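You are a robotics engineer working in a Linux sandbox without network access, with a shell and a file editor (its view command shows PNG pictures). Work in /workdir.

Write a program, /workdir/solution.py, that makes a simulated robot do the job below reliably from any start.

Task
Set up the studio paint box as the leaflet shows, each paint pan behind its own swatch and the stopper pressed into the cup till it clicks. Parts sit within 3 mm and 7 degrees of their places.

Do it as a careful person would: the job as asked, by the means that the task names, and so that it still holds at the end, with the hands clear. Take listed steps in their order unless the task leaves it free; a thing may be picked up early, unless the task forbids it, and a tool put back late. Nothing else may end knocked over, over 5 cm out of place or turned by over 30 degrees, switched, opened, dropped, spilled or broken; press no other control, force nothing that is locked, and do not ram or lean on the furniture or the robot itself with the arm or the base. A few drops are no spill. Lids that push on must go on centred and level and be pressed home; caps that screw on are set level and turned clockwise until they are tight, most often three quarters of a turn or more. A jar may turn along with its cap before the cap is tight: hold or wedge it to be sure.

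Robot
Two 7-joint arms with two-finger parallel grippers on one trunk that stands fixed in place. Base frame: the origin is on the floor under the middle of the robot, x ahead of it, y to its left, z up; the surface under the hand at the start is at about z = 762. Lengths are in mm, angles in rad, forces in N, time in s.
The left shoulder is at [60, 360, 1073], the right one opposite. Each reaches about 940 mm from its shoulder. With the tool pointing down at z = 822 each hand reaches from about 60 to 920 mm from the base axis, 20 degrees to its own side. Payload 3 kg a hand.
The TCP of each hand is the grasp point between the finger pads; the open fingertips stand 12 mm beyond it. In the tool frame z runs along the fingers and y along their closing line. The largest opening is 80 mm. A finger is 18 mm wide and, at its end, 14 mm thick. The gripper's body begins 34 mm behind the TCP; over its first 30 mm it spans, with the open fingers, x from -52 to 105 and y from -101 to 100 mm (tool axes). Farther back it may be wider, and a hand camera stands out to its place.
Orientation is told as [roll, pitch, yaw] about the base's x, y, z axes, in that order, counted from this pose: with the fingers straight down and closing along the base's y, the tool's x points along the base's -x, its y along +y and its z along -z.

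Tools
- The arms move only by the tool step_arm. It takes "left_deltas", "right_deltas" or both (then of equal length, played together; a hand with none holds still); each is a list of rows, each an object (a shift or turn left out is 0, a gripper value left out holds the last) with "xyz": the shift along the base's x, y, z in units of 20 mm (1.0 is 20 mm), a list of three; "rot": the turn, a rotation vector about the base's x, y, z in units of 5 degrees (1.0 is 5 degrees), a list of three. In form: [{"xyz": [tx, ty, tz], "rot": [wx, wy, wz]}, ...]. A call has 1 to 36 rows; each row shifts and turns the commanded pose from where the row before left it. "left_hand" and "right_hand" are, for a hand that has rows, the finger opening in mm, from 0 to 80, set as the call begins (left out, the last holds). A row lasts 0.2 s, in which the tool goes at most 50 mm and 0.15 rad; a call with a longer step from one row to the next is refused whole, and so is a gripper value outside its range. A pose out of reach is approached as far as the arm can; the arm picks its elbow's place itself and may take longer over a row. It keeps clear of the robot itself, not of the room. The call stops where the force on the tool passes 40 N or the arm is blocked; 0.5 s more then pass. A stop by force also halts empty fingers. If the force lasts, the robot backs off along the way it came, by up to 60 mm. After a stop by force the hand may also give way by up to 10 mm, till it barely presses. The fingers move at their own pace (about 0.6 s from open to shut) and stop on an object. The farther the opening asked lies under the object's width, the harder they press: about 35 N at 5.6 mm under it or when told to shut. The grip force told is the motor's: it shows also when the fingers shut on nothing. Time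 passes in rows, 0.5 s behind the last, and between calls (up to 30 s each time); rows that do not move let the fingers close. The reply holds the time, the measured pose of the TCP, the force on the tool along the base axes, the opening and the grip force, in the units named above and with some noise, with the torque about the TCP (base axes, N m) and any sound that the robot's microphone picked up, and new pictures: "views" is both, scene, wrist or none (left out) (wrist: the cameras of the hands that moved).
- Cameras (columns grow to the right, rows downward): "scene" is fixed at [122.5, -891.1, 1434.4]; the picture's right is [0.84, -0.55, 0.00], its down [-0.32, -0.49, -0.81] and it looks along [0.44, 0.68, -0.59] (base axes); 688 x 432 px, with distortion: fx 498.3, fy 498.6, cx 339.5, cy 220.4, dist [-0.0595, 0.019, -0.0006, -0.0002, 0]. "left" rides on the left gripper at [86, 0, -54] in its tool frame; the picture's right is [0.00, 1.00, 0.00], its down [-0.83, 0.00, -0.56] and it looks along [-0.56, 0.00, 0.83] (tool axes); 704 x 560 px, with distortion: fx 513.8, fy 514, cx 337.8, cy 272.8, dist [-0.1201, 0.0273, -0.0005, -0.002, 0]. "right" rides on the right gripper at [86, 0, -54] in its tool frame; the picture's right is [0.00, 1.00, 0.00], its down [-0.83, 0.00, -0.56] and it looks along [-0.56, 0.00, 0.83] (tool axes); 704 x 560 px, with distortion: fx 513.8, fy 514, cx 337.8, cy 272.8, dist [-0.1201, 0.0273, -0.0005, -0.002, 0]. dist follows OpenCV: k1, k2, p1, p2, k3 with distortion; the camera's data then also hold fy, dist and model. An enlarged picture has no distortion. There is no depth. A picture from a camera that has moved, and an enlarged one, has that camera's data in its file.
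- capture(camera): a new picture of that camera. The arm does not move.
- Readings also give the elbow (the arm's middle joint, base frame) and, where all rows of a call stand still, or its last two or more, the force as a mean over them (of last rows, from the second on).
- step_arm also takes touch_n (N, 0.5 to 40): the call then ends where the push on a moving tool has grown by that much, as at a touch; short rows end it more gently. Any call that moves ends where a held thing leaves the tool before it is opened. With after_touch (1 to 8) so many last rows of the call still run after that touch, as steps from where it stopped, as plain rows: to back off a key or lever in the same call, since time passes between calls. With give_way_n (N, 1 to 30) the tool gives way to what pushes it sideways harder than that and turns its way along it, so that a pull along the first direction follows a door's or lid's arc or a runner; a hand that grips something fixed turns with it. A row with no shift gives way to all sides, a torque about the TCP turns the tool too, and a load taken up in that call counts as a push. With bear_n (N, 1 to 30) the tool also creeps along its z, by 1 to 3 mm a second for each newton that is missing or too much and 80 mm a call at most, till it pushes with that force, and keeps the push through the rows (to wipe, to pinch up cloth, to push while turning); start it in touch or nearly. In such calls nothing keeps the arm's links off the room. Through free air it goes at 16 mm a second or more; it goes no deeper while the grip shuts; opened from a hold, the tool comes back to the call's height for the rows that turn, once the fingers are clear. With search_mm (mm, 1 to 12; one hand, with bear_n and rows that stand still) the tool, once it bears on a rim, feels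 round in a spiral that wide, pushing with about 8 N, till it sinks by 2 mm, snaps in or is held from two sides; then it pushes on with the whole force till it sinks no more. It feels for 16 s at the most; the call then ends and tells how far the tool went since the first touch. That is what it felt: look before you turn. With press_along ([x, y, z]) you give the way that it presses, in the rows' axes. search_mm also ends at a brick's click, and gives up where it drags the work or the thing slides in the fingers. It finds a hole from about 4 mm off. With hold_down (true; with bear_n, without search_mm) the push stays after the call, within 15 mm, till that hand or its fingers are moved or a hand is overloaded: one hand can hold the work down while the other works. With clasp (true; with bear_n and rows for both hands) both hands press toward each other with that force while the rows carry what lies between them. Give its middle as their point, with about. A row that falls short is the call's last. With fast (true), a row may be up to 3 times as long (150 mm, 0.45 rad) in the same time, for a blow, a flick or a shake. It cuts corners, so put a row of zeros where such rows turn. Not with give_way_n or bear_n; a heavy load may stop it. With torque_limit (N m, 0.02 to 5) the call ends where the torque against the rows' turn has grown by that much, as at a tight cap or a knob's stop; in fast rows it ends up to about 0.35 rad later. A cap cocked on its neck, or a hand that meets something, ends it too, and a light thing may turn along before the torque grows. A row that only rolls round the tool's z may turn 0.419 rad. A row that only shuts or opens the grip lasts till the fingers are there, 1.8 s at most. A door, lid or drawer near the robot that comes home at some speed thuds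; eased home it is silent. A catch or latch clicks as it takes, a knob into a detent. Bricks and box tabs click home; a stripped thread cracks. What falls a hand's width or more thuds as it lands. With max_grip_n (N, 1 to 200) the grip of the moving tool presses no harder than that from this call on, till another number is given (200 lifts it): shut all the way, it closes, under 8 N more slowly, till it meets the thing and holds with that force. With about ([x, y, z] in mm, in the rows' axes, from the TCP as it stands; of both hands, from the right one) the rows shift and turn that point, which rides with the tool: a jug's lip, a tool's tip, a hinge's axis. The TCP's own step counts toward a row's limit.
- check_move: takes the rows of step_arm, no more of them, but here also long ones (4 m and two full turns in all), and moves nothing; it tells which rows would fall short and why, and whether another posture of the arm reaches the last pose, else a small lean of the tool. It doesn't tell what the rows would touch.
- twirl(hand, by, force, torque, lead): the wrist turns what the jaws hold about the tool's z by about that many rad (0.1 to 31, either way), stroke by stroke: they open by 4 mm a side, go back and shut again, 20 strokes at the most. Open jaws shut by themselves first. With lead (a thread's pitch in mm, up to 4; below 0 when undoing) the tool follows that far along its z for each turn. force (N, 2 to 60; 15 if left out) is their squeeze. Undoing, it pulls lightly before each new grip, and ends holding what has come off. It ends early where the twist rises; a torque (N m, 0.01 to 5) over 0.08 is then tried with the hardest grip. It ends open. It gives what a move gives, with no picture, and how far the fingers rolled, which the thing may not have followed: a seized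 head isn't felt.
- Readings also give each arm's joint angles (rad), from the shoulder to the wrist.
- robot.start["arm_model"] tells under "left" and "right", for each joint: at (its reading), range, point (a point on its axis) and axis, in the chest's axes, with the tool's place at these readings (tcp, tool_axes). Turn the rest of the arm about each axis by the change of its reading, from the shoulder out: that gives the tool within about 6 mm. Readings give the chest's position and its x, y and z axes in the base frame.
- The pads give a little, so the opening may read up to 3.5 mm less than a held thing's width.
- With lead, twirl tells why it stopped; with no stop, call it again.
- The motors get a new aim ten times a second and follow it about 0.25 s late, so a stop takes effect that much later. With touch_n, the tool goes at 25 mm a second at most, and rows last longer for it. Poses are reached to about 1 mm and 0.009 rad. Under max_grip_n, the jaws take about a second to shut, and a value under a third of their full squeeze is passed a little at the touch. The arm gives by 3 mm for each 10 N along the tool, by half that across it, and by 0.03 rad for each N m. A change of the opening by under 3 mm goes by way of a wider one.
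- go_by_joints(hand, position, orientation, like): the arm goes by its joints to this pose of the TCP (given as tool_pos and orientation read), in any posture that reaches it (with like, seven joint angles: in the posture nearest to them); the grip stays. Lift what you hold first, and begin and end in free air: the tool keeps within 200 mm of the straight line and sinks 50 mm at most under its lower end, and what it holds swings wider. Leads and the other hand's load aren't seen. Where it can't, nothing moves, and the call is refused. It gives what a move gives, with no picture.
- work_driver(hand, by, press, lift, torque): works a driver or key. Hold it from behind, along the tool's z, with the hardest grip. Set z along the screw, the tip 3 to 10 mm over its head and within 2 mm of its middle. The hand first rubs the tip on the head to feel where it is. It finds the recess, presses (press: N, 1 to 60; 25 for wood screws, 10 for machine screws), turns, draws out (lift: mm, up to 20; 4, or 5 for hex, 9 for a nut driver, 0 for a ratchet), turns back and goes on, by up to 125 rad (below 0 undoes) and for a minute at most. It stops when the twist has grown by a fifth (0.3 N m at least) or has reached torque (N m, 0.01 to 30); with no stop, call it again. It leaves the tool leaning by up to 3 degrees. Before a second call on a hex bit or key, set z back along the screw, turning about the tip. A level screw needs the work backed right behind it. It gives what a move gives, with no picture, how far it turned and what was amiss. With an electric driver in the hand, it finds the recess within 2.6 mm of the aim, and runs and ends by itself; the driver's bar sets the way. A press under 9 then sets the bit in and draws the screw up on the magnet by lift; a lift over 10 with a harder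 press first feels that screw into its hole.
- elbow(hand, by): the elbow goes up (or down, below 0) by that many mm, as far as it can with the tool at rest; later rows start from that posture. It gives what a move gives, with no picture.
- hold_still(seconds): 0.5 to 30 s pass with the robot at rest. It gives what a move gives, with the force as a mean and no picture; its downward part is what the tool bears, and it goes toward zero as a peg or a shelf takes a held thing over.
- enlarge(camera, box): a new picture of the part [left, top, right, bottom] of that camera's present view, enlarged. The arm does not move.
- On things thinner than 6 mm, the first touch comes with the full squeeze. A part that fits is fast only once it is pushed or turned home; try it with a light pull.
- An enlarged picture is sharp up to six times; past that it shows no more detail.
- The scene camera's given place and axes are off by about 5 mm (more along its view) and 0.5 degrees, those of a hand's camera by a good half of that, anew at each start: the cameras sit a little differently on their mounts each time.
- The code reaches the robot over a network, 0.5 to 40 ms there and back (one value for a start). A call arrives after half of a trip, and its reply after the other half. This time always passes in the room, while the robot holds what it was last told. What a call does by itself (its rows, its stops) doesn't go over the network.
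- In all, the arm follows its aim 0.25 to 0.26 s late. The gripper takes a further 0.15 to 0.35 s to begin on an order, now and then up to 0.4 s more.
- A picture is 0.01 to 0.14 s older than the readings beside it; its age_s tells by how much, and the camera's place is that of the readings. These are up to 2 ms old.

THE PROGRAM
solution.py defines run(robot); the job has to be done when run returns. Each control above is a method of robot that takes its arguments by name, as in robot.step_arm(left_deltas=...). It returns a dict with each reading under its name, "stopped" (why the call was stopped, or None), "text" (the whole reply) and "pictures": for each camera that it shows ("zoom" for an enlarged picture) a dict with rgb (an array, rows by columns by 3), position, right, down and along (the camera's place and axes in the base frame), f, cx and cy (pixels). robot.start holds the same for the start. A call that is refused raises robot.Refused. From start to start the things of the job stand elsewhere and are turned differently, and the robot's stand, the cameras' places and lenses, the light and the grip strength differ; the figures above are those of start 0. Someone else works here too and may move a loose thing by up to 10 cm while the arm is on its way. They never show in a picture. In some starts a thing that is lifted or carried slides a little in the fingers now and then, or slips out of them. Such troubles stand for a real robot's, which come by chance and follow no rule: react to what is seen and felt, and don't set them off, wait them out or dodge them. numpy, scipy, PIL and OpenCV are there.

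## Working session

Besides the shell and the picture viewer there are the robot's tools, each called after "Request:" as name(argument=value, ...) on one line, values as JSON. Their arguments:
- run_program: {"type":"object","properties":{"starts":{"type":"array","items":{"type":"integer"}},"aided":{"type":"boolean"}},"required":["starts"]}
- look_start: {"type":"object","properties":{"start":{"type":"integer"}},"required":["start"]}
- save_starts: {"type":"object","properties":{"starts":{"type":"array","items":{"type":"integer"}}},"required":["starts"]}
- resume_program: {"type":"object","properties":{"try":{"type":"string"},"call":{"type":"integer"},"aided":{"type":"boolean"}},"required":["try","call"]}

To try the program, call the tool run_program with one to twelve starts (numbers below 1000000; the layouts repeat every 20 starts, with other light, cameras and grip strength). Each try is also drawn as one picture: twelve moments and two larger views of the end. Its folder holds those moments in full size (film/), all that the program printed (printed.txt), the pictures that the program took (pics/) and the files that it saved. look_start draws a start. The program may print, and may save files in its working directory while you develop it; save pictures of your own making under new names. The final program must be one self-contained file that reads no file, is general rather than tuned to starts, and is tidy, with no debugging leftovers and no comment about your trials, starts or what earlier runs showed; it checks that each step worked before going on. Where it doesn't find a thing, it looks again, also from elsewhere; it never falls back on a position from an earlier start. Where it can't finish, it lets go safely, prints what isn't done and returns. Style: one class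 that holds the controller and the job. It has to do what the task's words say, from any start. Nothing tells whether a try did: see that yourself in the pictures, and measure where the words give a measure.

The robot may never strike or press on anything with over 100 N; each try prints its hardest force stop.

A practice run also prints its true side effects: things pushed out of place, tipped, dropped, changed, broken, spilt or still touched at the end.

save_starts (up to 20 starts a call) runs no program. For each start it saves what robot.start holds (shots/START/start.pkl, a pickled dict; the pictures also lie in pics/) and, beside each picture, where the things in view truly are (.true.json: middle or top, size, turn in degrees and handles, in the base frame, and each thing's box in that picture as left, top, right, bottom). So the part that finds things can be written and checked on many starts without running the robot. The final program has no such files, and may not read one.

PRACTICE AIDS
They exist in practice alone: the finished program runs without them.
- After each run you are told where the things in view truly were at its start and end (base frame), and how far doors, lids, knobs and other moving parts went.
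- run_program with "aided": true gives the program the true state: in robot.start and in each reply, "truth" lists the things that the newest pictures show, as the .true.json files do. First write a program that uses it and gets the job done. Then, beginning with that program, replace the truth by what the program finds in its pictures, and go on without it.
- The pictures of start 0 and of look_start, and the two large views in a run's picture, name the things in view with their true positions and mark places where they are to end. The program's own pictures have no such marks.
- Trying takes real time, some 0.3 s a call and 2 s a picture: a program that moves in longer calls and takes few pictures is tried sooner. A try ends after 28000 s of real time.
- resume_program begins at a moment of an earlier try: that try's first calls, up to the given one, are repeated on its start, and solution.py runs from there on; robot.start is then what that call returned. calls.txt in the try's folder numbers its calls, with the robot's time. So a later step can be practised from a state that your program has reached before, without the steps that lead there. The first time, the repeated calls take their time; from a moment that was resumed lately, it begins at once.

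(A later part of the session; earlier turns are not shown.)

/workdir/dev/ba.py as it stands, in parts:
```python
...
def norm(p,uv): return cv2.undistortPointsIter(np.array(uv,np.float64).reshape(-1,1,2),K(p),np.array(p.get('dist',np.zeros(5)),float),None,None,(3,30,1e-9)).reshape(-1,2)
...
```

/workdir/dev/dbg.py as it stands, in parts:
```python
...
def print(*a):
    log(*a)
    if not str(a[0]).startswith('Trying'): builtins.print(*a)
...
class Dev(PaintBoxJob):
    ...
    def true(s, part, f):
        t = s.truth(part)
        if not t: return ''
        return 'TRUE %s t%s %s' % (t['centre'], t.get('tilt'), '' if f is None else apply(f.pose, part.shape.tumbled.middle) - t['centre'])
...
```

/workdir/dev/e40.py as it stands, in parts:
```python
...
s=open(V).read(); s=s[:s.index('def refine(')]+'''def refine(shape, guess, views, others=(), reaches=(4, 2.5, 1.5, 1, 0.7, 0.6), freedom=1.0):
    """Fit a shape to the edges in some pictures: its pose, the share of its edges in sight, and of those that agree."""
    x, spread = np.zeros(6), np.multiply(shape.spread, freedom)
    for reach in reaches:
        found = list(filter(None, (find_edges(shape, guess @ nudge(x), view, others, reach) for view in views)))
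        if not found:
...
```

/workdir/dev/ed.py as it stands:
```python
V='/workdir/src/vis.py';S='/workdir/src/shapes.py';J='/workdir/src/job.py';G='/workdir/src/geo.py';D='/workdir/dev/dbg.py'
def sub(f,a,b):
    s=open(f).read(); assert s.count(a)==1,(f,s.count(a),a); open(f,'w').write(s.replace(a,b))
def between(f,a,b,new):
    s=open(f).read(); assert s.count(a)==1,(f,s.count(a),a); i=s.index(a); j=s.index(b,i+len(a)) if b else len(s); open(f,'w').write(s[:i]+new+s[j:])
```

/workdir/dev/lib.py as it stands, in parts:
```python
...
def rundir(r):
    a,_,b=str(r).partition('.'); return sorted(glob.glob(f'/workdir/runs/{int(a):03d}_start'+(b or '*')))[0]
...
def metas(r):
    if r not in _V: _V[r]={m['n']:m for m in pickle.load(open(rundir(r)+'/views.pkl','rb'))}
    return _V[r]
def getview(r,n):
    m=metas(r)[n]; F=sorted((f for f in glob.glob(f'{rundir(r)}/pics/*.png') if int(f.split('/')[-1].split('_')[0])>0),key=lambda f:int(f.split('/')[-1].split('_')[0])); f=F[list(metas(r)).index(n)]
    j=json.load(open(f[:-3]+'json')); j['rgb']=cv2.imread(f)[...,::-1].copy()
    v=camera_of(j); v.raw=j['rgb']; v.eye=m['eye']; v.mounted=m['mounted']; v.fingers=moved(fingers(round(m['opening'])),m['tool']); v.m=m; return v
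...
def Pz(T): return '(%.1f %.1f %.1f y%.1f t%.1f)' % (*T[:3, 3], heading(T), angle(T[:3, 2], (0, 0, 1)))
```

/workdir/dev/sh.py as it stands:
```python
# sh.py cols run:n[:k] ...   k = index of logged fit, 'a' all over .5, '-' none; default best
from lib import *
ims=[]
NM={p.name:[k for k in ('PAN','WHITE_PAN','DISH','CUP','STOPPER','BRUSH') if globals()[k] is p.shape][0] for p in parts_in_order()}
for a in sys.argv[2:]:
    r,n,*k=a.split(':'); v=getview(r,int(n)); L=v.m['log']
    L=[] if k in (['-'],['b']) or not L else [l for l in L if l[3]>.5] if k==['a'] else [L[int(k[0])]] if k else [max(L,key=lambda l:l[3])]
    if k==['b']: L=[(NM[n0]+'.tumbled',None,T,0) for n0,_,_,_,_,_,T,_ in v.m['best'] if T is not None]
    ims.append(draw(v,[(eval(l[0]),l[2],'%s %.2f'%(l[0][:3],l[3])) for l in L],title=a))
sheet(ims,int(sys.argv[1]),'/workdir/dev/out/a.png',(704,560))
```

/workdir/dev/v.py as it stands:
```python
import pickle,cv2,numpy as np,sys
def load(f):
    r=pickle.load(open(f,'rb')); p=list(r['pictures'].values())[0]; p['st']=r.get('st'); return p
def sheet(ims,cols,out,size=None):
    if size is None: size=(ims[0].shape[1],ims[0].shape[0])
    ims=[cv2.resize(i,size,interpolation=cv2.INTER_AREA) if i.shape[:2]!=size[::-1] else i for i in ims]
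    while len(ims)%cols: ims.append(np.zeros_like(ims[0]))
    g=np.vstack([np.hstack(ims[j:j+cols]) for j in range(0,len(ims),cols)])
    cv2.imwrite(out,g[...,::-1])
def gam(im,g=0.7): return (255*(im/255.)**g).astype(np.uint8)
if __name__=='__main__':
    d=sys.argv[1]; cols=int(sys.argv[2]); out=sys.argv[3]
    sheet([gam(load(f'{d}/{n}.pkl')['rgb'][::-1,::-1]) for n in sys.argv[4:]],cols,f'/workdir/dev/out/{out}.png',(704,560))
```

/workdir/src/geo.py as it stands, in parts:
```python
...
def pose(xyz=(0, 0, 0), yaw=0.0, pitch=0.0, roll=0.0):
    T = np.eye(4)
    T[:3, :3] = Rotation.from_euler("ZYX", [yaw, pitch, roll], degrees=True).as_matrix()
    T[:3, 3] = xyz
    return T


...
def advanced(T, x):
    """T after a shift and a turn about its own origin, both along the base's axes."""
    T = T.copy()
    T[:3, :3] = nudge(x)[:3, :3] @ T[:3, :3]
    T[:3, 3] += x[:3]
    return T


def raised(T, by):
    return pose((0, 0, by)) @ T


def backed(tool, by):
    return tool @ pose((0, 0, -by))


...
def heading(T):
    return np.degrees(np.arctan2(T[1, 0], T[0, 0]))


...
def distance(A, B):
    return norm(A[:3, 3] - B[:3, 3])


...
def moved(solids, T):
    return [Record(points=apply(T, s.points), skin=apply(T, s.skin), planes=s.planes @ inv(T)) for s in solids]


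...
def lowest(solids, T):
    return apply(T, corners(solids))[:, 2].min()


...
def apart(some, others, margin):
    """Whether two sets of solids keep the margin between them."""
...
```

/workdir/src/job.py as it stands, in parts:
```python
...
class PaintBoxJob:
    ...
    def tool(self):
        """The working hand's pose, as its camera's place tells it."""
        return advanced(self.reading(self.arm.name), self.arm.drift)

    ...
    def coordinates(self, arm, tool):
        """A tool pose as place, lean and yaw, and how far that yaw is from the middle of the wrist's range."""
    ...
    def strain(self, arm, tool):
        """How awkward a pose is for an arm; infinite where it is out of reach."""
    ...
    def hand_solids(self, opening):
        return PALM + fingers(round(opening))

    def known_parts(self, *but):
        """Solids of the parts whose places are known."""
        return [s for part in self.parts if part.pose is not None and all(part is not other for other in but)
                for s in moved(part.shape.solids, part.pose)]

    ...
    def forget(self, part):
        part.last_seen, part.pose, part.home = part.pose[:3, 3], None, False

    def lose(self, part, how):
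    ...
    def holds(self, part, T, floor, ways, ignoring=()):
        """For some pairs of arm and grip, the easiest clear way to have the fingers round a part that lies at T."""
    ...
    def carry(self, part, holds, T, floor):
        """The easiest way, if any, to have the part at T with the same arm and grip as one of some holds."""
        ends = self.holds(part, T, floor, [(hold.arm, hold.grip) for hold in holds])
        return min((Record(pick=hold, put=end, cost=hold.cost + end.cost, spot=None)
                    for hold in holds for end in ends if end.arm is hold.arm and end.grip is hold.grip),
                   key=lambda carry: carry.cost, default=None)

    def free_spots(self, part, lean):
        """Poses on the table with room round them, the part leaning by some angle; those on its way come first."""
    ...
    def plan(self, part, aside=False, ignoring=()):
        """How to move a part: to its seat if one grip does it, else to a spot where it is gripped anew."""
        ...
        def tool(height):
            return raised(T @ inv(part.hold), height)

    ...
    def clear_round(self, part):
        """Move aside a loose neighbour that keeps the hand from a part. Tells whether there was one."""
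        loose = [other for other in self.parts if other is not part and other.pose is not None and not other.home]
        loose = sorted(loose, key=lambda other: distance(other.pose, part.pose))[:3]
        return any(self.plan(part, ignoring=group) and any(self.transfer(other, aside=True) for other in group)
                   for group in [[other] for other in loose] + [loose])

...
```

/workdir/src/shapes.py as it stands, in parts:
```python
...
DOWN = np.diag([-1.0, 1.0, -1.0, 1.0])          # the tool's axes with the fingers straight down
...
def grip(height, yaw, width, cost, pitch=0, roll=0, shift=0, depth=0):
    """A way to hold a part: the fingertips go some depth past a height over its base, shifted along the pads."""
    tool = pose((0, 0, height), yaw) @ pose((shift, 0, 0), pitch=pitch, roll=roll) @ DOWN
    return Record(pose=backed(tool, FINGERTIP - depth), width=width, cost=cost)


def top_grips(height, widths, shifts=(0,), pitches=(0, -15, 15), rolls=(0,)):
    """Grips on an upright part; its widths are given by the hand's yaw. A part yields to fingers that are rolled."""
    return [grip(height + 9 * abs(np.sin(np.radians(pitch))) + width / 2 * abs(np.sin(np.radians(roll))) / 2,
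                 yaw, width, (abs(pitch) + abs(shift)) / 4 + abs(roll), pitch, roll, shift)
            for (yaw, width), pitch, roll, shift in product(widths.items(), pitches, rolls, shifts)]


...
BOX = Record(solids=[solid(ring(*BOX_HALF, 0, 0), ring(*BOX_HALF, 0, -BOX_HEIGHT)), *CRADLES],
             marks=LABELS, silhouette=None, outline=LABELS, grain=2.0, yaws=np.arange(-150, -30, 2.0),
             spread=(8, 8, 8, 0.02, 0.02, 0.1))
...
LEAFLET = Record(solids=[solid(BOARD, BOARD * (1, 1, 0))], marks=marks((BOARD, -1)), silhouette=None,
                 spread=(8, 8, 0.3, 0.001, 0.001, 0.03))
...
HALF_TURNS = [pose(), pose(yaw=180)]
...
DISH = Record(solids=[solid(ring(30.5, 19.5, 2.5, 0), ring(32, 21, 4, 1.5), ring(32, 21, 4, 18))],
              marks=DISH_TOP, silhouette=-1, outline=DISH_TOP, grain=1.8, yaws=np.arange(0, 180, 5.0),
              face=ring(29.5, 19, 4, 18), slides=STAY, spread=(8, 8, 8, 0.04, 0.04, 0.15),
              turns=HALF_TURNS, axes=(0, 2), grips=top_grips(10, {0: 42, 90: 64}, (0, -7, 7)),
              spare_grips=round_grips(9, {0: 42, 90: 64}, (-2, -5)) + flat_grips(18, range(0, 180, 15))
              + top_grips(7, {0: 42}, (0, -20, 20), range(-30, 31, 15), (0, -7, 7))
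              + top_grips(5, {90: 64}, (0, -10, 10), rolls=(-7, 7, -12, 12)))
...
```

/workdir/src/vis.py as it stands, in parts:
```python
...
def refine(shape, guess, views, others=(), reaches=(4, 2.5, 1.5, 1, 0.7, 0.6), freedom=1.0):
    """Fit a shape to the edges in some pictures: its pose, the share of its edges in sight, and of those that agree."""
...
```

```bash
cd /workdir/dev; cat t52.py | head -30; python - <<'E'
from lib import *
for r in ('19.234','18.214','17.194','12.134'):
    M=metas(r); m=list(M.values())[45]; print(r,Pz(m['box']),Pz(m['leaflet']),m['table'],m['parts']['dish'] is not None and Pz(m['parts']['dish']))
print([k for k in metas('19.234') if 320<k<335])
E
python sh.py 2 19.234:5 19.234:323:- 19.234:324 19.234:56; ls ../shots | head -30 | tr '\n' ' '; python -c "
import json,glob
for f in glob.glob('/workdir/shots/14/**/*.true.json',recursive=True)[:1]:
    j=json.load(open(f)); 
    for t in (j['things'] if isinstance(j,dict) else j):
        if 'leaflet' in t['name'] or 'dish' in t['name']: print(t)
"
```

```text
from lib import *
for s in (180,181,183,186,188,197,194,192):
    r=f'17.{s}'; M=metas(r); N=list(M)
    for n in [n for n in N if 'strayed' in M[n]][:5 if s==183 else 2]:
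        g,_,tr=M[n]['strayed']; L=[l for l in M[n]['log'] if l[0]=='BRUSH']
        if not tr: continue
        best=max(L,key=lambda l:l[3]-tilt(pose(yaw=0)@l[2]@pose(roll=-np.degrees(np.arctan2(l[2][2,1],l[2][2,2]))))/100)
        err=[norm(l[2][:3,3]-tr['centre']) for l in L]
        bad=max([l[3] for l,e in zip(L,err) if e>3],default=0)
        print(s,n,Pz(best[2]),'%.2f'%best[3],best[2][:3,3]-tr['centre'],'good',sum(e<3 for e in err),'of',len(L),'best bad %.2f'%bad, 'good idx',[k for k,e in enumerate(err) if e<2.5])
19.234 (712.5 -202.3 785.4 y-92.3 t0.1) (817.5 -284.6 761.8 y-90.9 t0.2) 760.0172466264185 (838.8 -555.6 765.9 y157.9 t6.2)
18.214 (713.3 -201.8 785.4 y-92.1 t0.2) (818.0 -283.7 759.0 y-90.2 t0.1) 760.94811051894 (838.9 -554.6 765.5 y158.1 t6.3)
17.194 (712.0 -201.6 785.9 y-92.5 t0.0) (817.0 -279.9 762.6 y-89.7 t0.1) 761.0540859192774 (839.4 -555.4 765.7 y157.8 t6.2)
12.134 (712.7 -201.6 786.4 y-92.5 t0.1) (824.6 -280.1 758.6 y-90.1 t0.2) 760.5822024017351 (839.5 -555.1 765.7 y157.8 t6.2)
[321, 323, 324, 326, 327, 329, 330, 332, 333]
0 1 10 1030 11 12 13 14 15 16 17 18 19 2 20 2031 21 22 23 24 25 26 27 28 29 3 3032 4 4033 5 {'name': 'mixing dish', 'centre': [840.0, -556.0, 775.0], 'size': [64.0, 42.0, 18.0], 'yaw': -22.0, 'tilt': 7, 'foot_top_z': [762.0, 789.0], 'box': [526, 291, 571, 323]}
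```

View /workdir/dev/out/a.png

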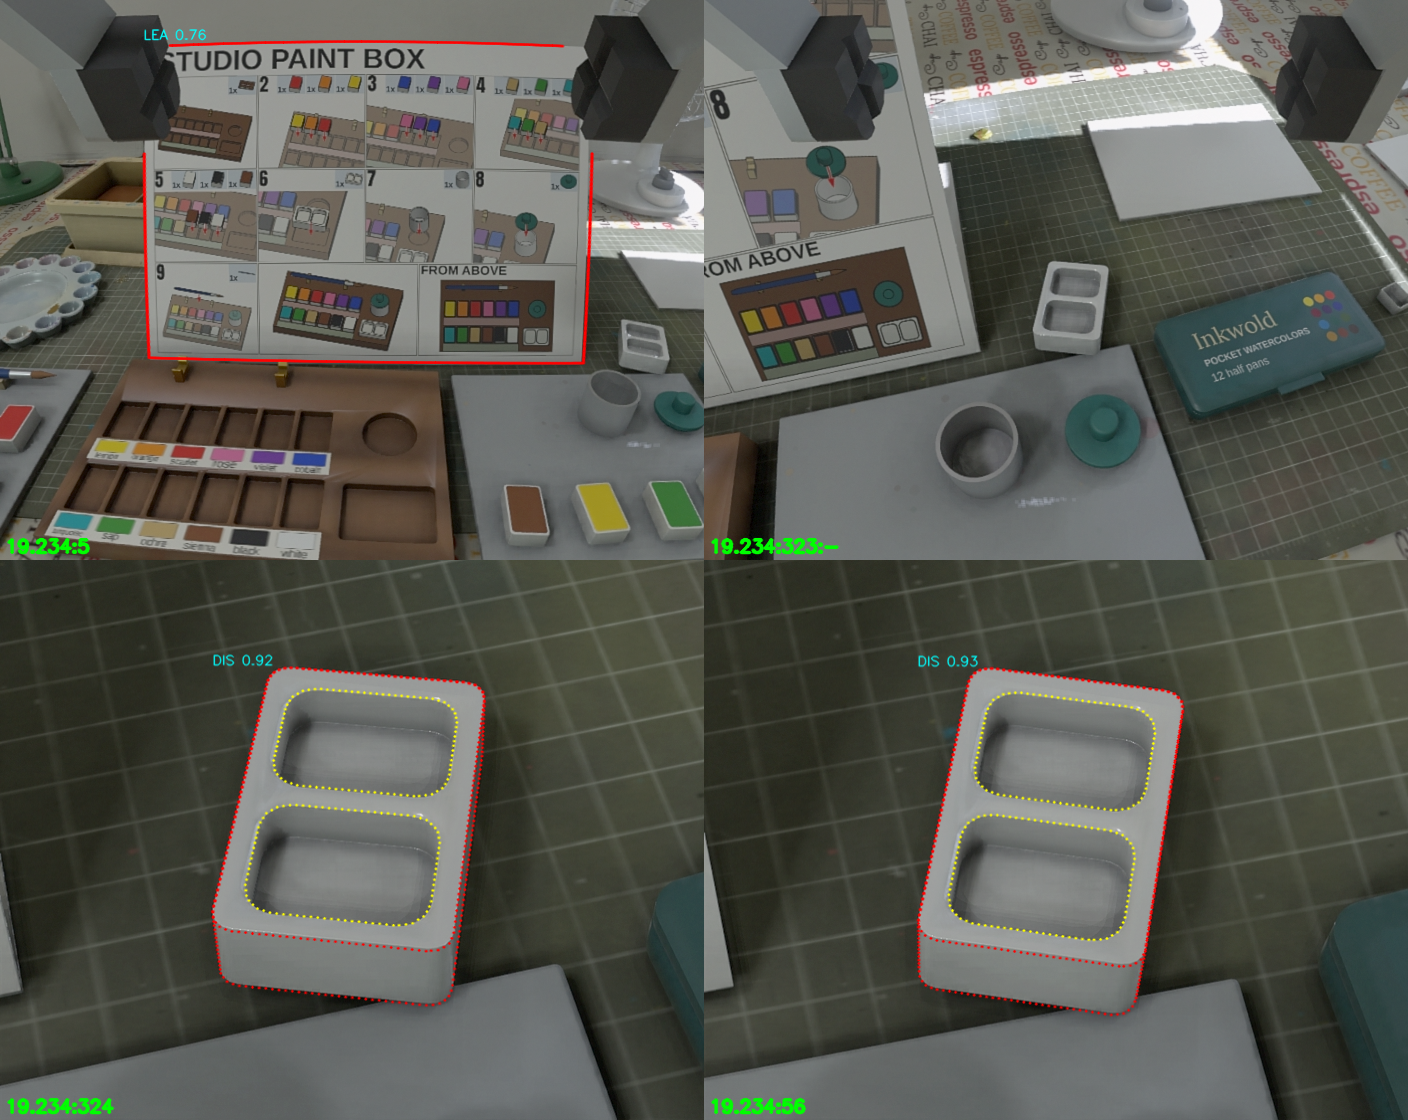

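```bash
cd /workdir/dev; sed -n 75,173p ../src/geo.py; cat > fake.py <<'E'
from lib import *
class R:
    class Refused(Exception): pass
    def __init__(s,k): s.start=pickle.load(open(f'/workdir/shots/{k}/start.pkl','rb'))
def job_at(r,n):
    m=metas(r)[n]; j=PaintBoxJob(R(int(r.split('.')[1])%20)); j.box,j.leaflet,j.table=m['box'],m['leaflet'],m['table']
    for p in j.parts:
        p.pose=m['parts'][p.name]; p.home=p.pose is not None and distance(p.pose,j.box@p.seat)<4
    return j
E
cat > t60.py <<'E'
from fake import *
j=job_at('19.234',321); d=j.parts[12]; T=d.pose; floor=min(lowest(DISH.solids,T),j.table+10)-1; L0=j.leaflet
print(j.arms[0].shoulder)
for dy in (-4,-2,0,2,4,8):
    j.leaflet=pose((0,dy,0))@L0
    H=j.holds(d,T,floor,product(j.arms,DISH.grips+DISH.spare_grips),[j.cup,j.stopper])
    H2=j.holds(d,T,floor,product(j.arms,DISH.grips+DISH.spare_grips))
    print(dy,len(H),len(H2),[(Pz(h.tool@DOWN),round(h.cost,1)) for h in H[:3]], bool(j.plan(d)))
E
python t60.py; grep -h "leaflet middle" -o /dev/null; grep -h -o '"name": "paint box leaflet"[^}]*}' -r ../shots/14 | head -2
```

```text
    return norm(A[:3, 3] - B[:3, 3])


def alike(A, B):
    return (abs(A - B) < (0.2, 0.2, 0.2, 6)).all()


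def ring(a, b, r, z, at=(0, 0)):
    """Rectangle with half sides a and b and corner radius r at height z, anticlockwise."""
    steps = 1 if r == 0 else 3 if r < 6 else 10
    loop = []
    for k, (sx, sy) in enumerate(((1, 1), (-1, 1), (-1, -1), (1, -1))):
        t = (k + np.linspace(0, 1, steps + 1)) * np.pi / 2
        loop.append(np.c_[sx * (a - r) + r * np.cos(t) + at[0],
                          sy * (b - r) + r * np.sin(t) + at[1], np.full(len(t), z)])
    return np.vstack(loop)


def circle(r, z, at=(0, 0)):
    t = np.linspace(0, 2 * np.pi, 40 if r > 6 else 20, endpoint=False)
    return np.c_[r * np.cos(t) + at[0], r * np.sin(t) + at[1], np.full(len(t), z)]


def trace(loop, step=1.2):
    """Evenly spaced points along a closed loop, and the loop's direction at each."""
    sides = np.roll(loop, -1, 0) - loop
    lengths = norm(sides, axis=1)
    ends = np.cumsum(lengths)
    s = np.arange(step / 2, ends[-1], step)
    k = np.searchsorted(ends, s)
    along = sides[k] / lengths[k, None]
    return loop[k] + along * (s - ends[k] + lengths[k])[:, None], along


def marks(*loops):
    """Edge points, directions and contrasts of loops given as (loop, contrast)."""
    traced = [(*trace(loop), contrast) for loop, contrast in loops]
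    return (np.vstack([points for points, _, _ in traced]), np.vstack([along for _, along, _ in traced]),
            np.concatenate([np.full(len(points), contrast) for points, _, contrast in traced]))


def solid(*loops):
    """The convex body round some loops: its corners, points along its edges and its bounding planes."""
    points = np.vstack(loops)
    hull = ConvexHull(points)
    edges = {tuple(sorted(pair)) for face in hull.simplices for pair in zip(face, np.roll(face, 1))}
    skin = np.vstack([np.linspace(points[i], points[j], min(int(norm(points[i] - points[j]) / 5) + 2, 60))
                      for i, j in edges])
    return Record(points=points[hull.vertices], skin=np.unique(skin.round(1), axis=0),
                  planes=np.unique(hull.equations.round(4), axis=0))


def block(x, y, z):
    return solid([(a, b, c) for a in x for b in y for c in z])


def moved(solids, T):
    return [Record(points=apply(T, s.points), skin=apply(T, s.skin), planes=s.planes @ inv(T)) for s in solids]


def corners(solids):
    return np.vstack([s.points for s in solids])


def lowest(solids, T):
    return apply(T, corners(solids))[:, 2].min()


def heights(points, s):
    """How far each point lies above each bounding plane of a solid."""
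    return points @ s.planes[:, :3].T + s.planes[:, 3]


def apart(some, others, margin):
    """Whether two sets of solids keep the margin between them."""
    bounds = np.array([(s.points.min(0), s.points.max(0)) for s in others]).reshape(-1, 2, 3)
    for a in some:
        near = ((bounds[:, 0] - margin < a.points.max(0)) & (bounds[:, 1] + margin > a.points.min(0))).all(1)
        for b in (others[k] for k in np.flatnonzero(near)):
            if heights(a.points, b).min(0).max() > margin:
                continue
            if min(heights(a.skin, b).max(1).min(), heights(b.skin, a).max(1).min()) < margin:
                return False
    return True


def hidden(points, eye, solids, margin):
    """Which points a solid, grown by the margin, hides from the eye."""
    hid = np.zeros(len(points), bool)
    middle = points.mean(0) if len(points) else eye
    radius = norm(points - middle, axis=1).max(initial=0)
    for s in solids:
        if (np.minimum(heights(middle, s) - radius, heights(eye, s)) > margin).any():
            continue
        height = heights(points, s) - margin
        rate = (eye - points) @ s.planes[:, :3].T + 1e-9
        t = -height / rate
        hid |= np.where(rate < 0, t, 0).max(1).clip(0) < np.where(rate > 0, t, 1).min(1)
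    return hid
[  59.9 -359.9 1073.1]
-4 4 4 [('(835.0 -563.9 786.2 y68.1 t6.8)', np.float64(17.2)), ('(837.8 -557.4 787.9 y66.6 t13.9)', np.float64(19.1)), ('(834.1 -566.6 788.3 y66.6 t13.9)', np.float64(21.6))] False
-2 4 4 [('(835.0 -563.9 786.2 y68.1 t6.8)', np.float64(17.2)), ('(837.8 -557.4 787.9 y66.6 t13.9)', np.float64(19.1)), ('(834.1 -566.6 788.3 y66.6 t13.9)', np.float64(21.6))] False
0 5 5 [('(838.7 -554.6 785.8 y68.1 t6.8)', np.float64(14.7)), ('(835.0 -563.9 786.2 y68.1 t6.8)', np.float64(17.2)), ('(837.8 -557.4 787.9 y66.6 t13.9)', np.float64(19.1))] False
2 5 5 [('(838.7 -554.6 785.8 y68.1 t6.8)', np.float64(14.7)), ('(835.0 -563.9 786.2 y68.1 t6.8)', np.float64(17.2)), ('(837.8 -557.4 787.9 y66.6 t13.9)', np.float64(19.1))] False
4 5 5 [('(838.7 -554.6 785.8 y68.1 t6.8)', np.float64(14.7)), ('(835.0 -563.9 786.2 y68.1 t6.8)', np.float64(17.2)), ('(837.8 -557.4 787.9 y66.6 t13.9)', np.float64(19.1))] False
8 5 5 [('(838.7 -554.6 785.8 y68.1 t6.8)', np.float64(14.7)), ('(835.0 -563.9 786.2 y68.1 t6.8)', np.float64(17.2)), ('(837.8 -557.4 787.9 y66.6 t13.9)', np.float64(19.1))] False
```

```bash
cd /workdir/dev; cat > t61.py <<'E'
from fake import *
for r,n in (('19.234',321),('18.214',341)):
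    n=max(k for k in metas(r) if k<=n)
    j=job_at(r,n); d=j.parts[12]; T=d.pose; floor=min(lowest(DISH.solids,T),j.table+10)-1
    print(r,n,Pz(T),floor,j.table)
    seat=raised(j.box@d.seat,.5); puts=j.holds(d,seat,j.table,product(j.arms,DISH.grips)); print('puts',len(puts))
    H=j.holds(d,T,floor,product(j.arms,DISH.grips+DISH.spare_grips))
    spots=list(j.free_spots(d,0)); print('spots',len(spots))
    for h in H:
        k=[g is h.grip for g in DISH.grips+DISH.spare_grips].index(True)
        print(k,h.grip.width,Pz(h.tool@DOWN),round(h.cost,1),'grip',Pz(h.grip.pose@DOWN),'ends',sum(bool(j.holds(d,s,j.table-1,[(h.arm,h.grip)])) for s in spots), 'seat',len(j.holds(d,seat,j.table,[(h.arm,h.grip)])))
    print('onward',sum(bool(j.carry(d,puts[:4],s,j.table-1)) for s in spots))
E
python t61.py
```

```text
19.234 321 (838.8 -555.6 765.9 y157.9 t6.2) 761.1537236159929 760.0172466264185
puts 9
spots 40
189 64 (838.7 -554.6 785.8 y68.1 t6.8) 14.7 grip (-2.4 0.0 19.8 y90.0 t12.0) ends 0 seat 0
190 64 (835.0 -563.9 786.2 y68.1 t6.8) 17.2 grip (-2.4 -10.0 19.8 y90.0 t12.0) ends 0 seat 0
201 64 (837.8 -557.4 787.9 y66.6 t13.9) 19.1 grip (-2.4 -3.0 21.7 y90.0 t19.1) ends 0 seat 0
202 64 (834.1 -566.6 788.3 y66.6 t13.9) 21.6 grip (-2.4 -13.0 21.7 y90.0 t19.1) ends 0 seat 0
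203 64 (841.5 -548.1 787.4 y66.6 t13.9) 21.6 grip (-2.4 7.0 21.7 y90.0 t19.1) ends 0 seat 0
onward 40
18.214 341 (838.9 -554.6 765.5 y158.1 t6.3) 760.6922544040145 760.94811051894
puts 9
spots 40
189 64 (838.8 -553.7 785.4 y68.3 t6.5) 14.7 grip (-2.4 0.0 19.8 y90.0 t12.0) ends 0 seat 0
190 64 (835.1 -563.0 785.8 y68.3 t6.5) 17.2 grip (-2.4 -10.0 19.8 y90.0 t12.0) ends 0 seat 0
201 64 (838.0 -556.5 787.4 y66.7 t14.1) 19.2 grip (-2.4 -3.0 21.7 y90.0 t19.1) ends 0 seat 0
202 64 (834.3 -565.7 787.8 y66.7 t14.1) 21.7 grip (-2.4 -13.0 21.7 y90.0 t19.1) ends 0 seat 0
203 64 (841.7 -547.2 787.0 y66.7 t14.1) 21.7 grip (-2.4 7.0 21.7 y90.0 t19.1) ends 0 seat 0
145 42 (817.1 -546.4 790.9 y-20.7 t24.5) 23.3 grip (-25.8 -1.4 22.8 y-0.0 t30.7) ends 36 seat 0
onward 40
```

```bash
cd /workdir/dev; cat > t62.py <<'E'
from fake import *
def stretch(arm,tool):
    axis=tool[:3,2]; fl=tool[:3,3]-207*axis-arm.shoulder; o=fl-(fl@axis)*axis; return norm(fl-88*o/norm(o))
def clear(body,S):
    return max([m for m in (-6,-3,-1,0,.7,2,4,6,9,12,20) if apart(body,S,m)],default=-9)
for r,n in (('19.234',321),('18.214',341)):
    n=max(k for k in metas(r) if k<=n)
    j=job_at(r,n); d=j.parts[12]; T=d.pose; floor=min(lowest(DISH.solids,T),j.table+10)-1; arm=j.arms[0]
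    leaf=moved(LEAFLET.solids,j.leaflet@pose((3,-3,0)))
    print(r)
    for pitch,roll,shift in product((15,22,30,37,45),(0,-7,7,-12,12),(0,-10,10,-20,20)):
      for sg in (1,-1):
        g=top_grips(7,{0:42},(shift,),(sg*pitch,),(roll,))[0]
        for turn in HALF_TURNS:
            t=T@turn@g.pose
            if stretch(arm,t)>712 or abs(j.coordinates(arm,t)[1])>150: continue
            c=[min(clear(moved(j.hand_solids(47),backed(t,b)),S) for b in (0,15,30,50)) for S in (leaf,j.known_parts(d))]
            if c[0]>=-1: print(' p',sg*pitch,'r',roll,'s',shift,'stretch %.0f twist %.0f'%(stretch(arm,t),j.coordinates(arm,t)[1]),'floor %.1f'%(lowest(j.hand_solids(42),t)-floor),'leaf/parts',c,'strain %.1f'%j.strain(arm,t))
E
python t62.py
```

```text
19.234
 p 22 r -12 s 20 stretch 646 twist 129 floor 10.9 leaf/parts [0, 12] strain 4.8
 p -22 r 12 s -20 stretch 646 twist -51 floor 10.9 leaf/parts [0, 6] strain 3.4
 p 30 r -7 s 20 stretch 627 twist 129 floor 13.1 leaf/parts [0, 4] strain inf
 p -30 r 7 s -20 stretch 627 twist -51 floor 13.1 leaf/parts [0, 2] strain 3.8
 p 30 r -12 s 10 stretch 637 twist 130 floor 10.2 leaf/parts [-1, 12] strain inf
 p 30 r -12 s 20 stretch 627 twist 130 floor 11.2 leaf/parts [6, 9] strain inf
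 p -30 r 12 s -10 stretch 637 twist -50 floor 10.2 leaf/parts [-1, 6] strain 4.0
 p -30 r 12 s -20 stretch 627 twist -50 floor 11.2 leaf/parts [6, 6] strain 3.9
 p 37 r -7 s 20 stretch 614 twist 130 floor 13.3 leaf/parts [4, 2] strain inf
 p -37 r 7 s -20 stretch 614 twist -50 floor 13.3 leaf/parts [4, 2] strain 4.4
 p 37 r -12 s 10 stretch 624 twist 131 floor 10.5 leaf/parts [4, 4] strain inf
 p 37 r -12 s 20 stretch 614 twist 131 floor 11.5 leaf/parts [6, 6] strain inf
 p -37 r 12 s -10 stretch 624 twist -49 floor 10.5 leaf/parts [4, 2] strain 4.6
 p -37 r 12 s -20 stretch 614 twist -49 floor 11.5 leaf/parts [6, 6] strain 4.5
 p -45 r 0 s -20 stretch 606 twist -52 floor -3.1 leaf/parts [-1, -6] strain 5.2
 p 45 r 0 s 20 stretch 606 twist 128 floor 12.6 leaf/parts [-1, -6] strain inf
 p 45 r -7 s 10 stretch 614 twist 130 floor 12.5 leaf/parts [2, -3] strain inf
 p 45 r -7 s 20 stretch 605 twist 130 floor 13.5 leaf/parts [6, 2] strain inf
 p -45 r 7 s -10 stretch 614 twist -50 floor -3.0 leaf/parts [2, -3] strain 5.3
 p -45 r 7 s -20 stretch 605 twist -50 floor -2.0 leaf/parts [6, 2] strain 5.2
 p 45 r -12 s 0 stretch 624 twist 132 floor 10.0 leaf/parts [2, 0] strain inf
 p 45 r -12 s 10 stretch 614 twist 132 floor 11.0 leaf/parts [6, -6] strain inf
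 p 45 r -12 s 20 stretch 605 twist 132 floor 12.0 leaf/parts [6, -1] strain inf
 p -45 r 12 s 0 stretch 624 twist -48 floor -4.7 leaf/parts [2, -9] strain 5.4
 p -45 r 12 s -10 stretch 614 twist -48 floor -3.7 leaf/parts [6, -6] strain 5.3
 p -45 r 12 s -20 stretch 605 twist -48 floor -2.7 leaf/parts [6, 2] strain 5.2
18.214
 p 22 r -12 s 20 stretch 646 twist 129 floor 10.9 leaf/parts [4, 12] strain 4.8
 p -22 r 12 s -20 stretch 646 twist -51 floor 10.9 leaf/parts [4, 6] strain 3.4
 p 30 r -7 s 20 stretch 628 twist 129 floor 13.1 leaf/parts [4, 4] strain inf
 p -30 r 7 s -20 stretch 628 twist -51 floor 13.1 leaf/parts [4, 2] strain 3.8
 p 30 r -12 s 10 stretch 637 twist 130 floor 10.1 leaf/parts [2, 12] strain inf
 p 30 r -12 s 20 stretch 627 twist 130 floor 11.1 leaf/parts [9, 9] strain inf
 p -30 r 12 s -10 stretch 637 twist -50 floor 10.1 leaf/parts [2, 6] strain 4.0
 p -30 r 12 s -20 stretch 627 twist -50 floor 11.1 leaf/parts [9, 6] strain 3.9
 p 37 r -7 s 10 stretch 624 twist 130 floor 12.2 leaf/parts [0.7, 6] strain inf
 p 37 r -7 s 20 stretch 615 twist 130 floor 13.2 leaf/parts [6, 2] strain inf
 p -37 r 7 s -10 stretch 624 twist -50 floor 12.2 leaf/parts [0.7, 2] strain 4.5
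 p -37 r 7 s -20 stretch 615 twist -50 floor 13.2 leaf/parts [6, 2] strain 4.4
 p 37 r -12 s 0 stretch 634 twist 131 floor 9.4 leaf/parts [0.7, 6] strain inf
 p 37 r -12 s 10 stretch 624 twist 131 floor 10.4 leaf/parts [9, 6] strain inf
 p 37 r -12 s 20 stretch 614 twist 131 floor 11.5 leaf/parts [9, 6] strain inf
 p -37 r 12 s 0 stretch 634 twist -49 floor 9.4 leaf/parts [0.7, -3] strain 4.7
 p -37 r 12 s -10 stretch 624 twist -49 floor 10.4 leaf/parts [9, 2] strain 4.6
 p -37 r 12 s -20 stretch 614 twist -49 floor 11.5 leaf/parts [9, 6] strain 4.5
 p -45 r 0 s -20 stretch 606 twist -52 floor -2.5 leaf/parts [4, -6] strain 5.2
 p 45 r 0 s 20 stretch 606 twist 128 floor 12.9 leaf/parts [4, -6] strain inf
 p 45 r -7 s 0 stretch 624 twist 131 floor 11.4 leaf/parts [-1, 0.7] strain inf
 p 45 r -7 s 10 stretch 615 twist 130 floor 12.4 leaf/parts [6, -3] strain inf
 p 45 r -7 s 20 stretch 605 twist 130 floor 13.5 leaf/parts [6, 2] strain inf
 p -45 r 7 s 0 stretch 624 twist -49 floor -3.7 leaf/parts [-1, -6] strain 5.3
 p -45 r 7 s -10 stretch 615 twist -50 floor -2.6 leaf/parts [6, -1] strain 5.2
 p -45 r 7 s -20 stretch 605 twist -50 floor -1.6 leaf/parts [6, 2] strain 5.2
 p 45 r -12 s 0 stretch 624 twist 132 floor 9.9 leaf/parts [6, 0] strain inf
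 p 45 r -12 s -10 stretch 634 twist 133 floor 8.9 leaf/parts [-1, 6] strain inf
 p 45 r -12 s 10 stretch 614 twist 132 floor 10.9 leaf/parts [9, -3] strain inf
 p 45 r -12 s 20 stretch 605 twist 132 floor 11.9 leaf/parts [9, 0] strain inf
 p -45 r 12 s 0 stretch 624 twist -48 floor -4.4 leaf/parts [6, -9] strain 5.4
 p -45 r 12 s -10 stretch 614 twist -48 floor -3.4 leaf/parts [9, -3] strain 5.3
 p -45 r 12 s 10 stretch 634 twist -47 floor -5.4 leaf/parts [-1, -9] strain 5.5
 p -45 r 12 s -20 stretch 605 twist -48 floor -2.3 leaf/parts [9, 2] strain 5.2
```

```bash
cd /workdir/dev; cat > e54.py <<'E'
from ed import *
sub(S,"top_grips(7, {0: 42}, (0, -20, 20), range(-30, 31, 15), (0, -7, 7))","top_grips(7, {0: 42}, (0, -20, 20), (0, -15, 15, -30, 30, -37, 37), (0, -7, 7, -12, 12))")
sub(J,"""        part.last_seen, part.pose, part.home = part.pose[:3, 3], None, False
""","""        if part.pose is not None:
            part.last_seen = part.pose[:3, 3]
        part.pose, part.home = None, False
""")
E
python e54.py; cat > t63.py <<'E'
from fake import *
from multiprocessing import Pool
import os
def states():
    out={}
    for d in sorted(glob.glob('/workdir/runs/0*_start*/views.pkl')):
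        d=d.split('/')[3]; run,st=int(d[:3]),int(d.split('start')[1])
        if run<9: continue
        r=f'{run}.{st}'
        if rundir(r).split('/')[-1]!=d: continue
        out.setdefault(st%20,[]).append(r)
    return out
def sim(a):
    lay,r,pert=a; M=metas(r); n=next(n for n,m in M.items() if all(v is not None for v in m['parts'].values()))
    j=job_at(r,n); notes=[]
    L=j.leaflet; j.leaflet=advanced(L,np.r_[pert[0],pert[1],0,0,0,np.radians(pert[2])])
    def transfer(part,aside=False):
        p=j.plan(part,aside)
        if p:
            if p.spot is None: part.pose,part.home=j.box@part.seat,True
            else: part.pose=p.spot; notes.append('%s%s:%.0f'%(part.name.split()[0],'-aside' if aside else '',p.cost))
        return p is not None
    j.transfer=transfer
    for part in j.parts:
        for _ in range(6):
            if part.home or not (transfer(part) or j.clear_round(part)): break
        if not part.home: notes.append('FAIL '+part.name); part.pose,part.home=j.box@part.seat,True
    return lay,r,pert,'L(%.0f %.0f %.1f)'%(*L[:2,3],heading(L)),'gap %.0f'%(L[0,3]-j.box[0,3]),' '.join(notes)
if __name__=='__main__':
    St=states(); P=eval(sys.argv[1]); lays=eval(sys.argv[2]) if len(sys.argv)>2 else sorted(St)
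    with Pool(2) as p:
        for x in p.imap(sim,[(l,St[l][-1],q) for l in lays for q in P]): print(*x,flush=True)
E
OMP_NUM_THREADS=1 timeout 570 python t63.py "[(0,0,0),(-7,-5,-1),(-7,5,1)]"
```

```text
0 18.200 (0, 0, 0) L(671 -282 -90.1) gap 151 
0 18.200 (-7, -5, -1) L(671 -282 -90.1) gap 151 
0 18.200 (-7, 5, 1) L(671 -282 -90.1) gap 151 
1 19.221 (0, 0, 0) L(723 -327 -90.8) gap 104 purple:3
1 19.221 (-7, -5, -1) L(723 -327 -90.8) gap 104 purple:3
1 19.221 (-7, 5, 1) L(723 -327 -90.8) gap 104 purple:3
2 11.122 (0, 0, 0) L(726 -236 -90.3) gap 118 dish:2
2 11.122 (-7, -5, -1) L(726 -236 -90.3) gap 118 
2 11.122 (-7, 5, 1) L(726 -236 -90.3) gap 118 dish:2
3 19.223 (0, 0, 0) L(771 -280 -89.7) gap 136 dish:20
3 19.223 (-7, -5, -1) L(771 -280 -89.7) gap 136 dish:20
3 19.223 (-7, 5, 1) L(771 -280 -89.7) gap 136 dish:20
4 11.124 (0, 0, 0) L(822 -333 -90.0) gap 121 white:3 brush:14
4 11.124 (-7, -5, -1) L(822 -333 -90.0) gap 121 white:3 brush:14
4 11.124 (-7, 5, 1) L(822 -333 -90.0) gap 121 white:3 brush:14
5 19.225 (0, 0, 0) L(867 -283 -90.1) gap 116 red:9 pink:4 blue:5 beige:5 black:4 white:4 brush:16
5 19.225 (-7, -5, -1) L(867 -283 -90.1) gap 116 red:9 pink:4 blue:5 beige:5 black:4 white:4 brush:16
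5 19.225 (-7, 5, 1) L(867 -283 -90.1) gap 116 red:9 pink:4 blue:5 beige:5 black:4 white:4 brush:16
6 18.206 (0, 0, 0) L(674 -281 -91.3) gap 106 
6 18.206 (-7, -5, -1) L(674 -281 -91.3) gap 106 
6 18.206 (-7, 5, 1) L(674 -281 -91.3) gap 106 
7 12.127 (0, 0, 0) L(827 -282 -90.2) gap 113 pink:3 blue:4 white:3 brush:14
7 12.127 (-7, -5, -1) L(827 -282 -90.2) gap 113 pink:3 blue:4 white:3 brush:14
7 12.127 (-7, 5, 1) L(827 -282 -90.2) gap 113 pink:3 blue:4 white:3 brush:14
8 19.228 (0, 0, 0) L(774 -332 -89.9) gap 111 
8 19.228 (-7, -5, -1) L(774 -332 -89.9) gap 111 dish:15
8 19.228 (-7, 5, 1) L(774 -332 -89.9) gap 111 dish:15
9 12.129 (0, 0, 0) L(722 -282 -89.7) gap 116 
9 12.129 (-7, -5, -1) L(722 -282 -89.7) gap 116 
9 12.129 (-7, 5, 1) L(722 -282 -89.7) gap 116 
10 12.130 (0, 0, 0) L(819 -331 -90.1) gap 112 white:3 brush:14
10 12.130 (-7, -5, -1) L(819 -331 -90.1) gap 112 white:3 brush:14
10 12.130 (-7, 5, 1) L(819 -331 -90.1) gap 112 white:3 brush:15
11 12.131 (0, 0, 0) L(769 -335 -90.3) gap 140 
11 12.131 (-7, -5, -1) L(769 -335 -90.3) gap 140 dish:4
11 12.131 (-7, 5, 1) L(769 -335 -90.3) gap 140 dish:4
12 17.192 (0, 0, 0) L(782 -304 -95.6) gap 193 
12 17.192 (-7, -5, -1) L(782 -304 -95.6) gap 193 
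12 17.192 (-7, 5, 1) L(782 -304 -95.6) gap 193 
13 12.133 (0, 0, 0) L(776 -382 -91.7) gap 109 
13 12.133 (-7, -5, -1) L(776 -382 -91.7) gap 109 dish:15
13 12.133 (-7, 5, 1) L(776 -382 -91.7) gap 109 dish:15
14 19.234 (0, 0, 0) L(817 -285 -90.9) gap 105 pink:3 blue:4 white:3 dish:59 brush:14
14 19.234 (-7, -5, -1) L(817 -285 -90.9) gap 105 pink:3 blue:4 white:3 FAIL dish brush:14
14 19.234 (-7, 5, 1) L(817 -285 -90.9) gap 105 pink:3 blue:4 white:3 dish:59 brush:14
15 13.155 (0, 0, 0) L(672 -278 -89.0) gap 111 
15 13.155 (-7, -5, -1) L(672 -278 -89.0) gap 111 
15 13.155 (-7, 5, 1) L(672 -278 -89.0) gap 111 
16 11.136 (0, 0, 0) L(670 -229 -89.6) gap 109 blue:2
16 11.136 (-7, -5, -1) L(670 -229 -89.6) gap 109 blue:2 dish:18
16 11.136 (-7, 5, 1) L(670 -229 -89.6) gap 109 blue:2 dish:18
17 19.237 (0, 0, 0) L(773 -282 -90.3) gap 146 dish:14
17 19.237 (-7, -5, -1) L(773 -282 -90.3) gap 146 dish:14
17 19.237 (-7, 5, 1) L(773 -282 -90.3) gap 146 dish:14
18 11.138 (0, 0, 0) L(772 -282 -89.9) gap 134 
18 11.138 (-7, -5, -1) L(772 -282 -89.9) gap 134 
18 11.138 (-7, 5, 1) L(772 -282 -89.9) gap 134 
19 13.159 (0, 0, 0) L(771 -231 -90.2) gap 123 blue:3
19 13.159 (-7, -5, -1) L(771 -231 -90.2) gap 123 blue:3
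19 13.159 (-7, 5, 1) L(771 -231 -90.2) gap 123 blue:3
```

```bash
cd /workdir/dev; cat > t64.py <<'E'
from t63 import *
St=states()
for lay in (14,0,5,8,17,1,3):
  for r in St[lay]:
    M=metas(r); K=list(M)
    n=next(k for k in K if any(l[0]=='LEAFLET' for l in M[k]['log'])); v=getview(r,n)
    late=[M[k] for k in K if M[k]['arm']==v.m['arm'] and M[k]['parts']['yellow pan'] is not None][0]
    fix=inv(late['mounted'])@late['eye']; v.eye=v.mounted@fix; L=late['leaflet']
    g=pose((*L[:2,3],late['table']),heading(L))
    f=refine(LEAFLET,g,[v],moved(BOX.solids,late['box']),(6,4,2,1.5))
    print(lay,r,Pz(L),'->',Pz(f.pose),'%.2f'%f.score)
E
python t64.py
```

```text
14 9.14 (825.4 -282.7 759.4 y-90.1 t0.3) -> (821.4 -282.0 762.9 y-89.9 t0.2) 0.84
14 10.114 (820.8 -283.1 763.6 y-90.2 t0.2) -> (822.0 -282.7 763.1 y-90.0 t0.2) 0.84
14 12.134 (824.6 -280.1 758.6 y-90.1 t0.2) -> (821.8 -281.6 762.8 y-90.1 t0.2) 0.85
14 17.194 (817.0 -279.9 762.6 y-89.7 t0.1) -> (821.8 -282.1 762.8 y-90.0 t0.2) 0.84
14 18.214 (818.0 -283.7 759.0 y-90.2 t0.1) -> (821.1 -282.3 762.1 y-89.7 t0.1) 0.84
14 19.234 (817.5 -284.6 761.8 y-90.9 t0.2) -> (821.4 -282.7 762.4 y-90.0 t0.2) 0.82
0 11.120 (673.1 -283.3 759.7 y-90.3 t0.3) -> (671.5 -280.5 762.0 y-89.9 t0.2) 1.00
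0 16.160 (669.6 -280.9 759.5 y-90.0 t0.2) -> (670.4 -281.0 762.7 y-89.9 t0.2) 1.00
0 17.180 (670.8 -281.1 759.4 y-90.1 t0.2) -> (671.7 -280.0 761.8 y-89.9 t0.3) 1.00
0 18.200 (671.4 -282.4 760.1 y-90.1 t0.2) -> (671.2 -280.3 761.7 y-89.9 t0.3) 1.00
5 11.125 (869.7 -282.4 761.7 y-90.1 t0.0) -> (871.8 -281.5 761.7 y-90.0 t0.2) 0.85
5 13.145 (870.1 -285.6 762.4 y-90.2 t0.1) -> (871.2 -281.7 762.6 y-90.0 t0.2) 0.85
5 18.205 (872.9 -278.1 760.4 y-89.8 t0.2) -> (871.9 -282.1 763.1 y-89.9 t0.2) 0.86
5 19.225 (866.7 -283.1 766.3 y-90.1 t0.2) -> (871.0 -282.0 761.8 y-90.1 t0.2) 0.84
8 9.8 (774.7 -328.1 759.2 y-90.0 t0.2) -> (771.3 -331.6 763.0 y-89.8 t0.2) 0.85
8 12.128 (773.9 -327.6 759.4 y-90.1 t0.2) -> (771.3 -332.6 763.3 y-89.9 t0.2) 0.85
8 13.148 (769.9 -334.3 760.1 y-89.8 t0.2) -> (771.7 -332.0 762.3 y-89.9 t0.2) 0.85
8 16.168 (771.3 -338.9 764.3 y-89.6 t0.3) -> (771.8 -332.6 763.6 y-90.0 t0.3) 0.84
8 17.188 (774.5 -332.2 758.3 y-89.9 t0.1) -> (770.4 -332.2 763.0 y-89.9 t0.3) 0.84
8 18.208 (770.9 -332.7 764.5 y-90.1 t0.3) -> (771.7 -332.3 762.9 y-89.8 t0.2) 0.84
8 19.228 (773.7 -331.6 761.5 y-89.9 t0.2) -> (770.7 -333.2 762.2 y-89.8 t0.2) 0.84
17 9.17 (773.0 -281.9 760.5 y-89.9 t0.4) -> (771.3 -282.3 763.4 y-89.8 t0.3) 0.82
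17 11.137 (772.7 -285.0 757.7 y-89.8 t0.3) -> (772.2 -282.2 762.5 y-89.9 t0.4) 0.82
17 13.157 (767.9 -284.2 760.6 y-90.0 t0.1) -> (771.1 -282.8 761.8 y-89.7 t0.1) 0.82
17 16.177 (772.9 -283.0 765.7 y-89.8 t0.3) -> (772.0 -282.1 763.1 y-90.0 t0.3) 0.82
17 17.197 (763.2 -285.2 764.8 y-90.3 t0.3) -> (771.1 -281.8 763.0 y-89.8 t0.3) 0.81
17 18.217 (773.4 -282.6 761.2 y-89.6 t0.4) -> (772.3 -282.2 762.4 y-89.8 t0.4) 0.82
17 19.237 (773.3 -281.8 760.6 y-90.3 t0.3) -> (771.8 -283.0 762.5 y-89.9 t0.2) 0.83
1 11.121 (724.1 -327.4 762.9 y-91.2 t0.3) -> (724.2 -330.4 761.5 y-90.2 t0.4) 0.81
1 13.141 (727.8 -327.1 760.4 y-91.3 t0.4) -> (725.9 -327.2 762.1 y-91.1 t0.4) 0.76
1 16.161 (726.2 -324.9 765.7 y-91.4 t0.3) -> (722.8 -331.5 761.8 y-90.2 t0.3) 0.82
1 17.181 (723.2 -330.2 760.9 y-91.2 t0.3) -> (722.7 -331.9 761.7 y-90.2 t0.3) 0.81
1 18.201 (723.4 -330.1 763.9 y-91.1 t0.6) -> (726.0 -327.7 761.5 y-91.1 t0.4) 0.73
1 19.221 (722.8 -326.8 758.3 y-90.8 t0.3) -> (725.1 -328.1 760.7 y-91.0 t0.4) 0.78
3 9.3 (769.0 -278.4 762.9 y-89.7 t0.2) -> (770.8 -282.1 763.2 y-89.7 t0.3) 0.85
3 10.103 (773.5 -283.5 761.2 y-90.1 t0.3) -> (770.6 -282.2 762.4 y-89.9 t0.2) 0.85
3 11.123 (772.0 -281.3 764.1 y-90.0 t0.3) -> (771.3 -282.1 763.0 y-90.0 t0.3) 0.85
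3 16.163 (771.7 -281.9 759.8 y-89.9 t0.1) -> (771.6 -281.4 762.8 y-89.9 t0.3) 0.85
3 17.183 (773.6 -283.5 764.8 y-89.9 t0.3) -> (771.6 -281.8 763.0 y-90.1 t0.3) 0.85
3 18.203 (775.5 -283.2 757.1 y-89.9 t0.3) -> (771.8 -282.0 762.2 y-90.0 t0.3) 0.86
3 19.223 (771.2 -280.0 761.4 y-89.7 t0.3) -> (772.0 -281.8 762.3 y-89.9 t0.3) 0.85
```

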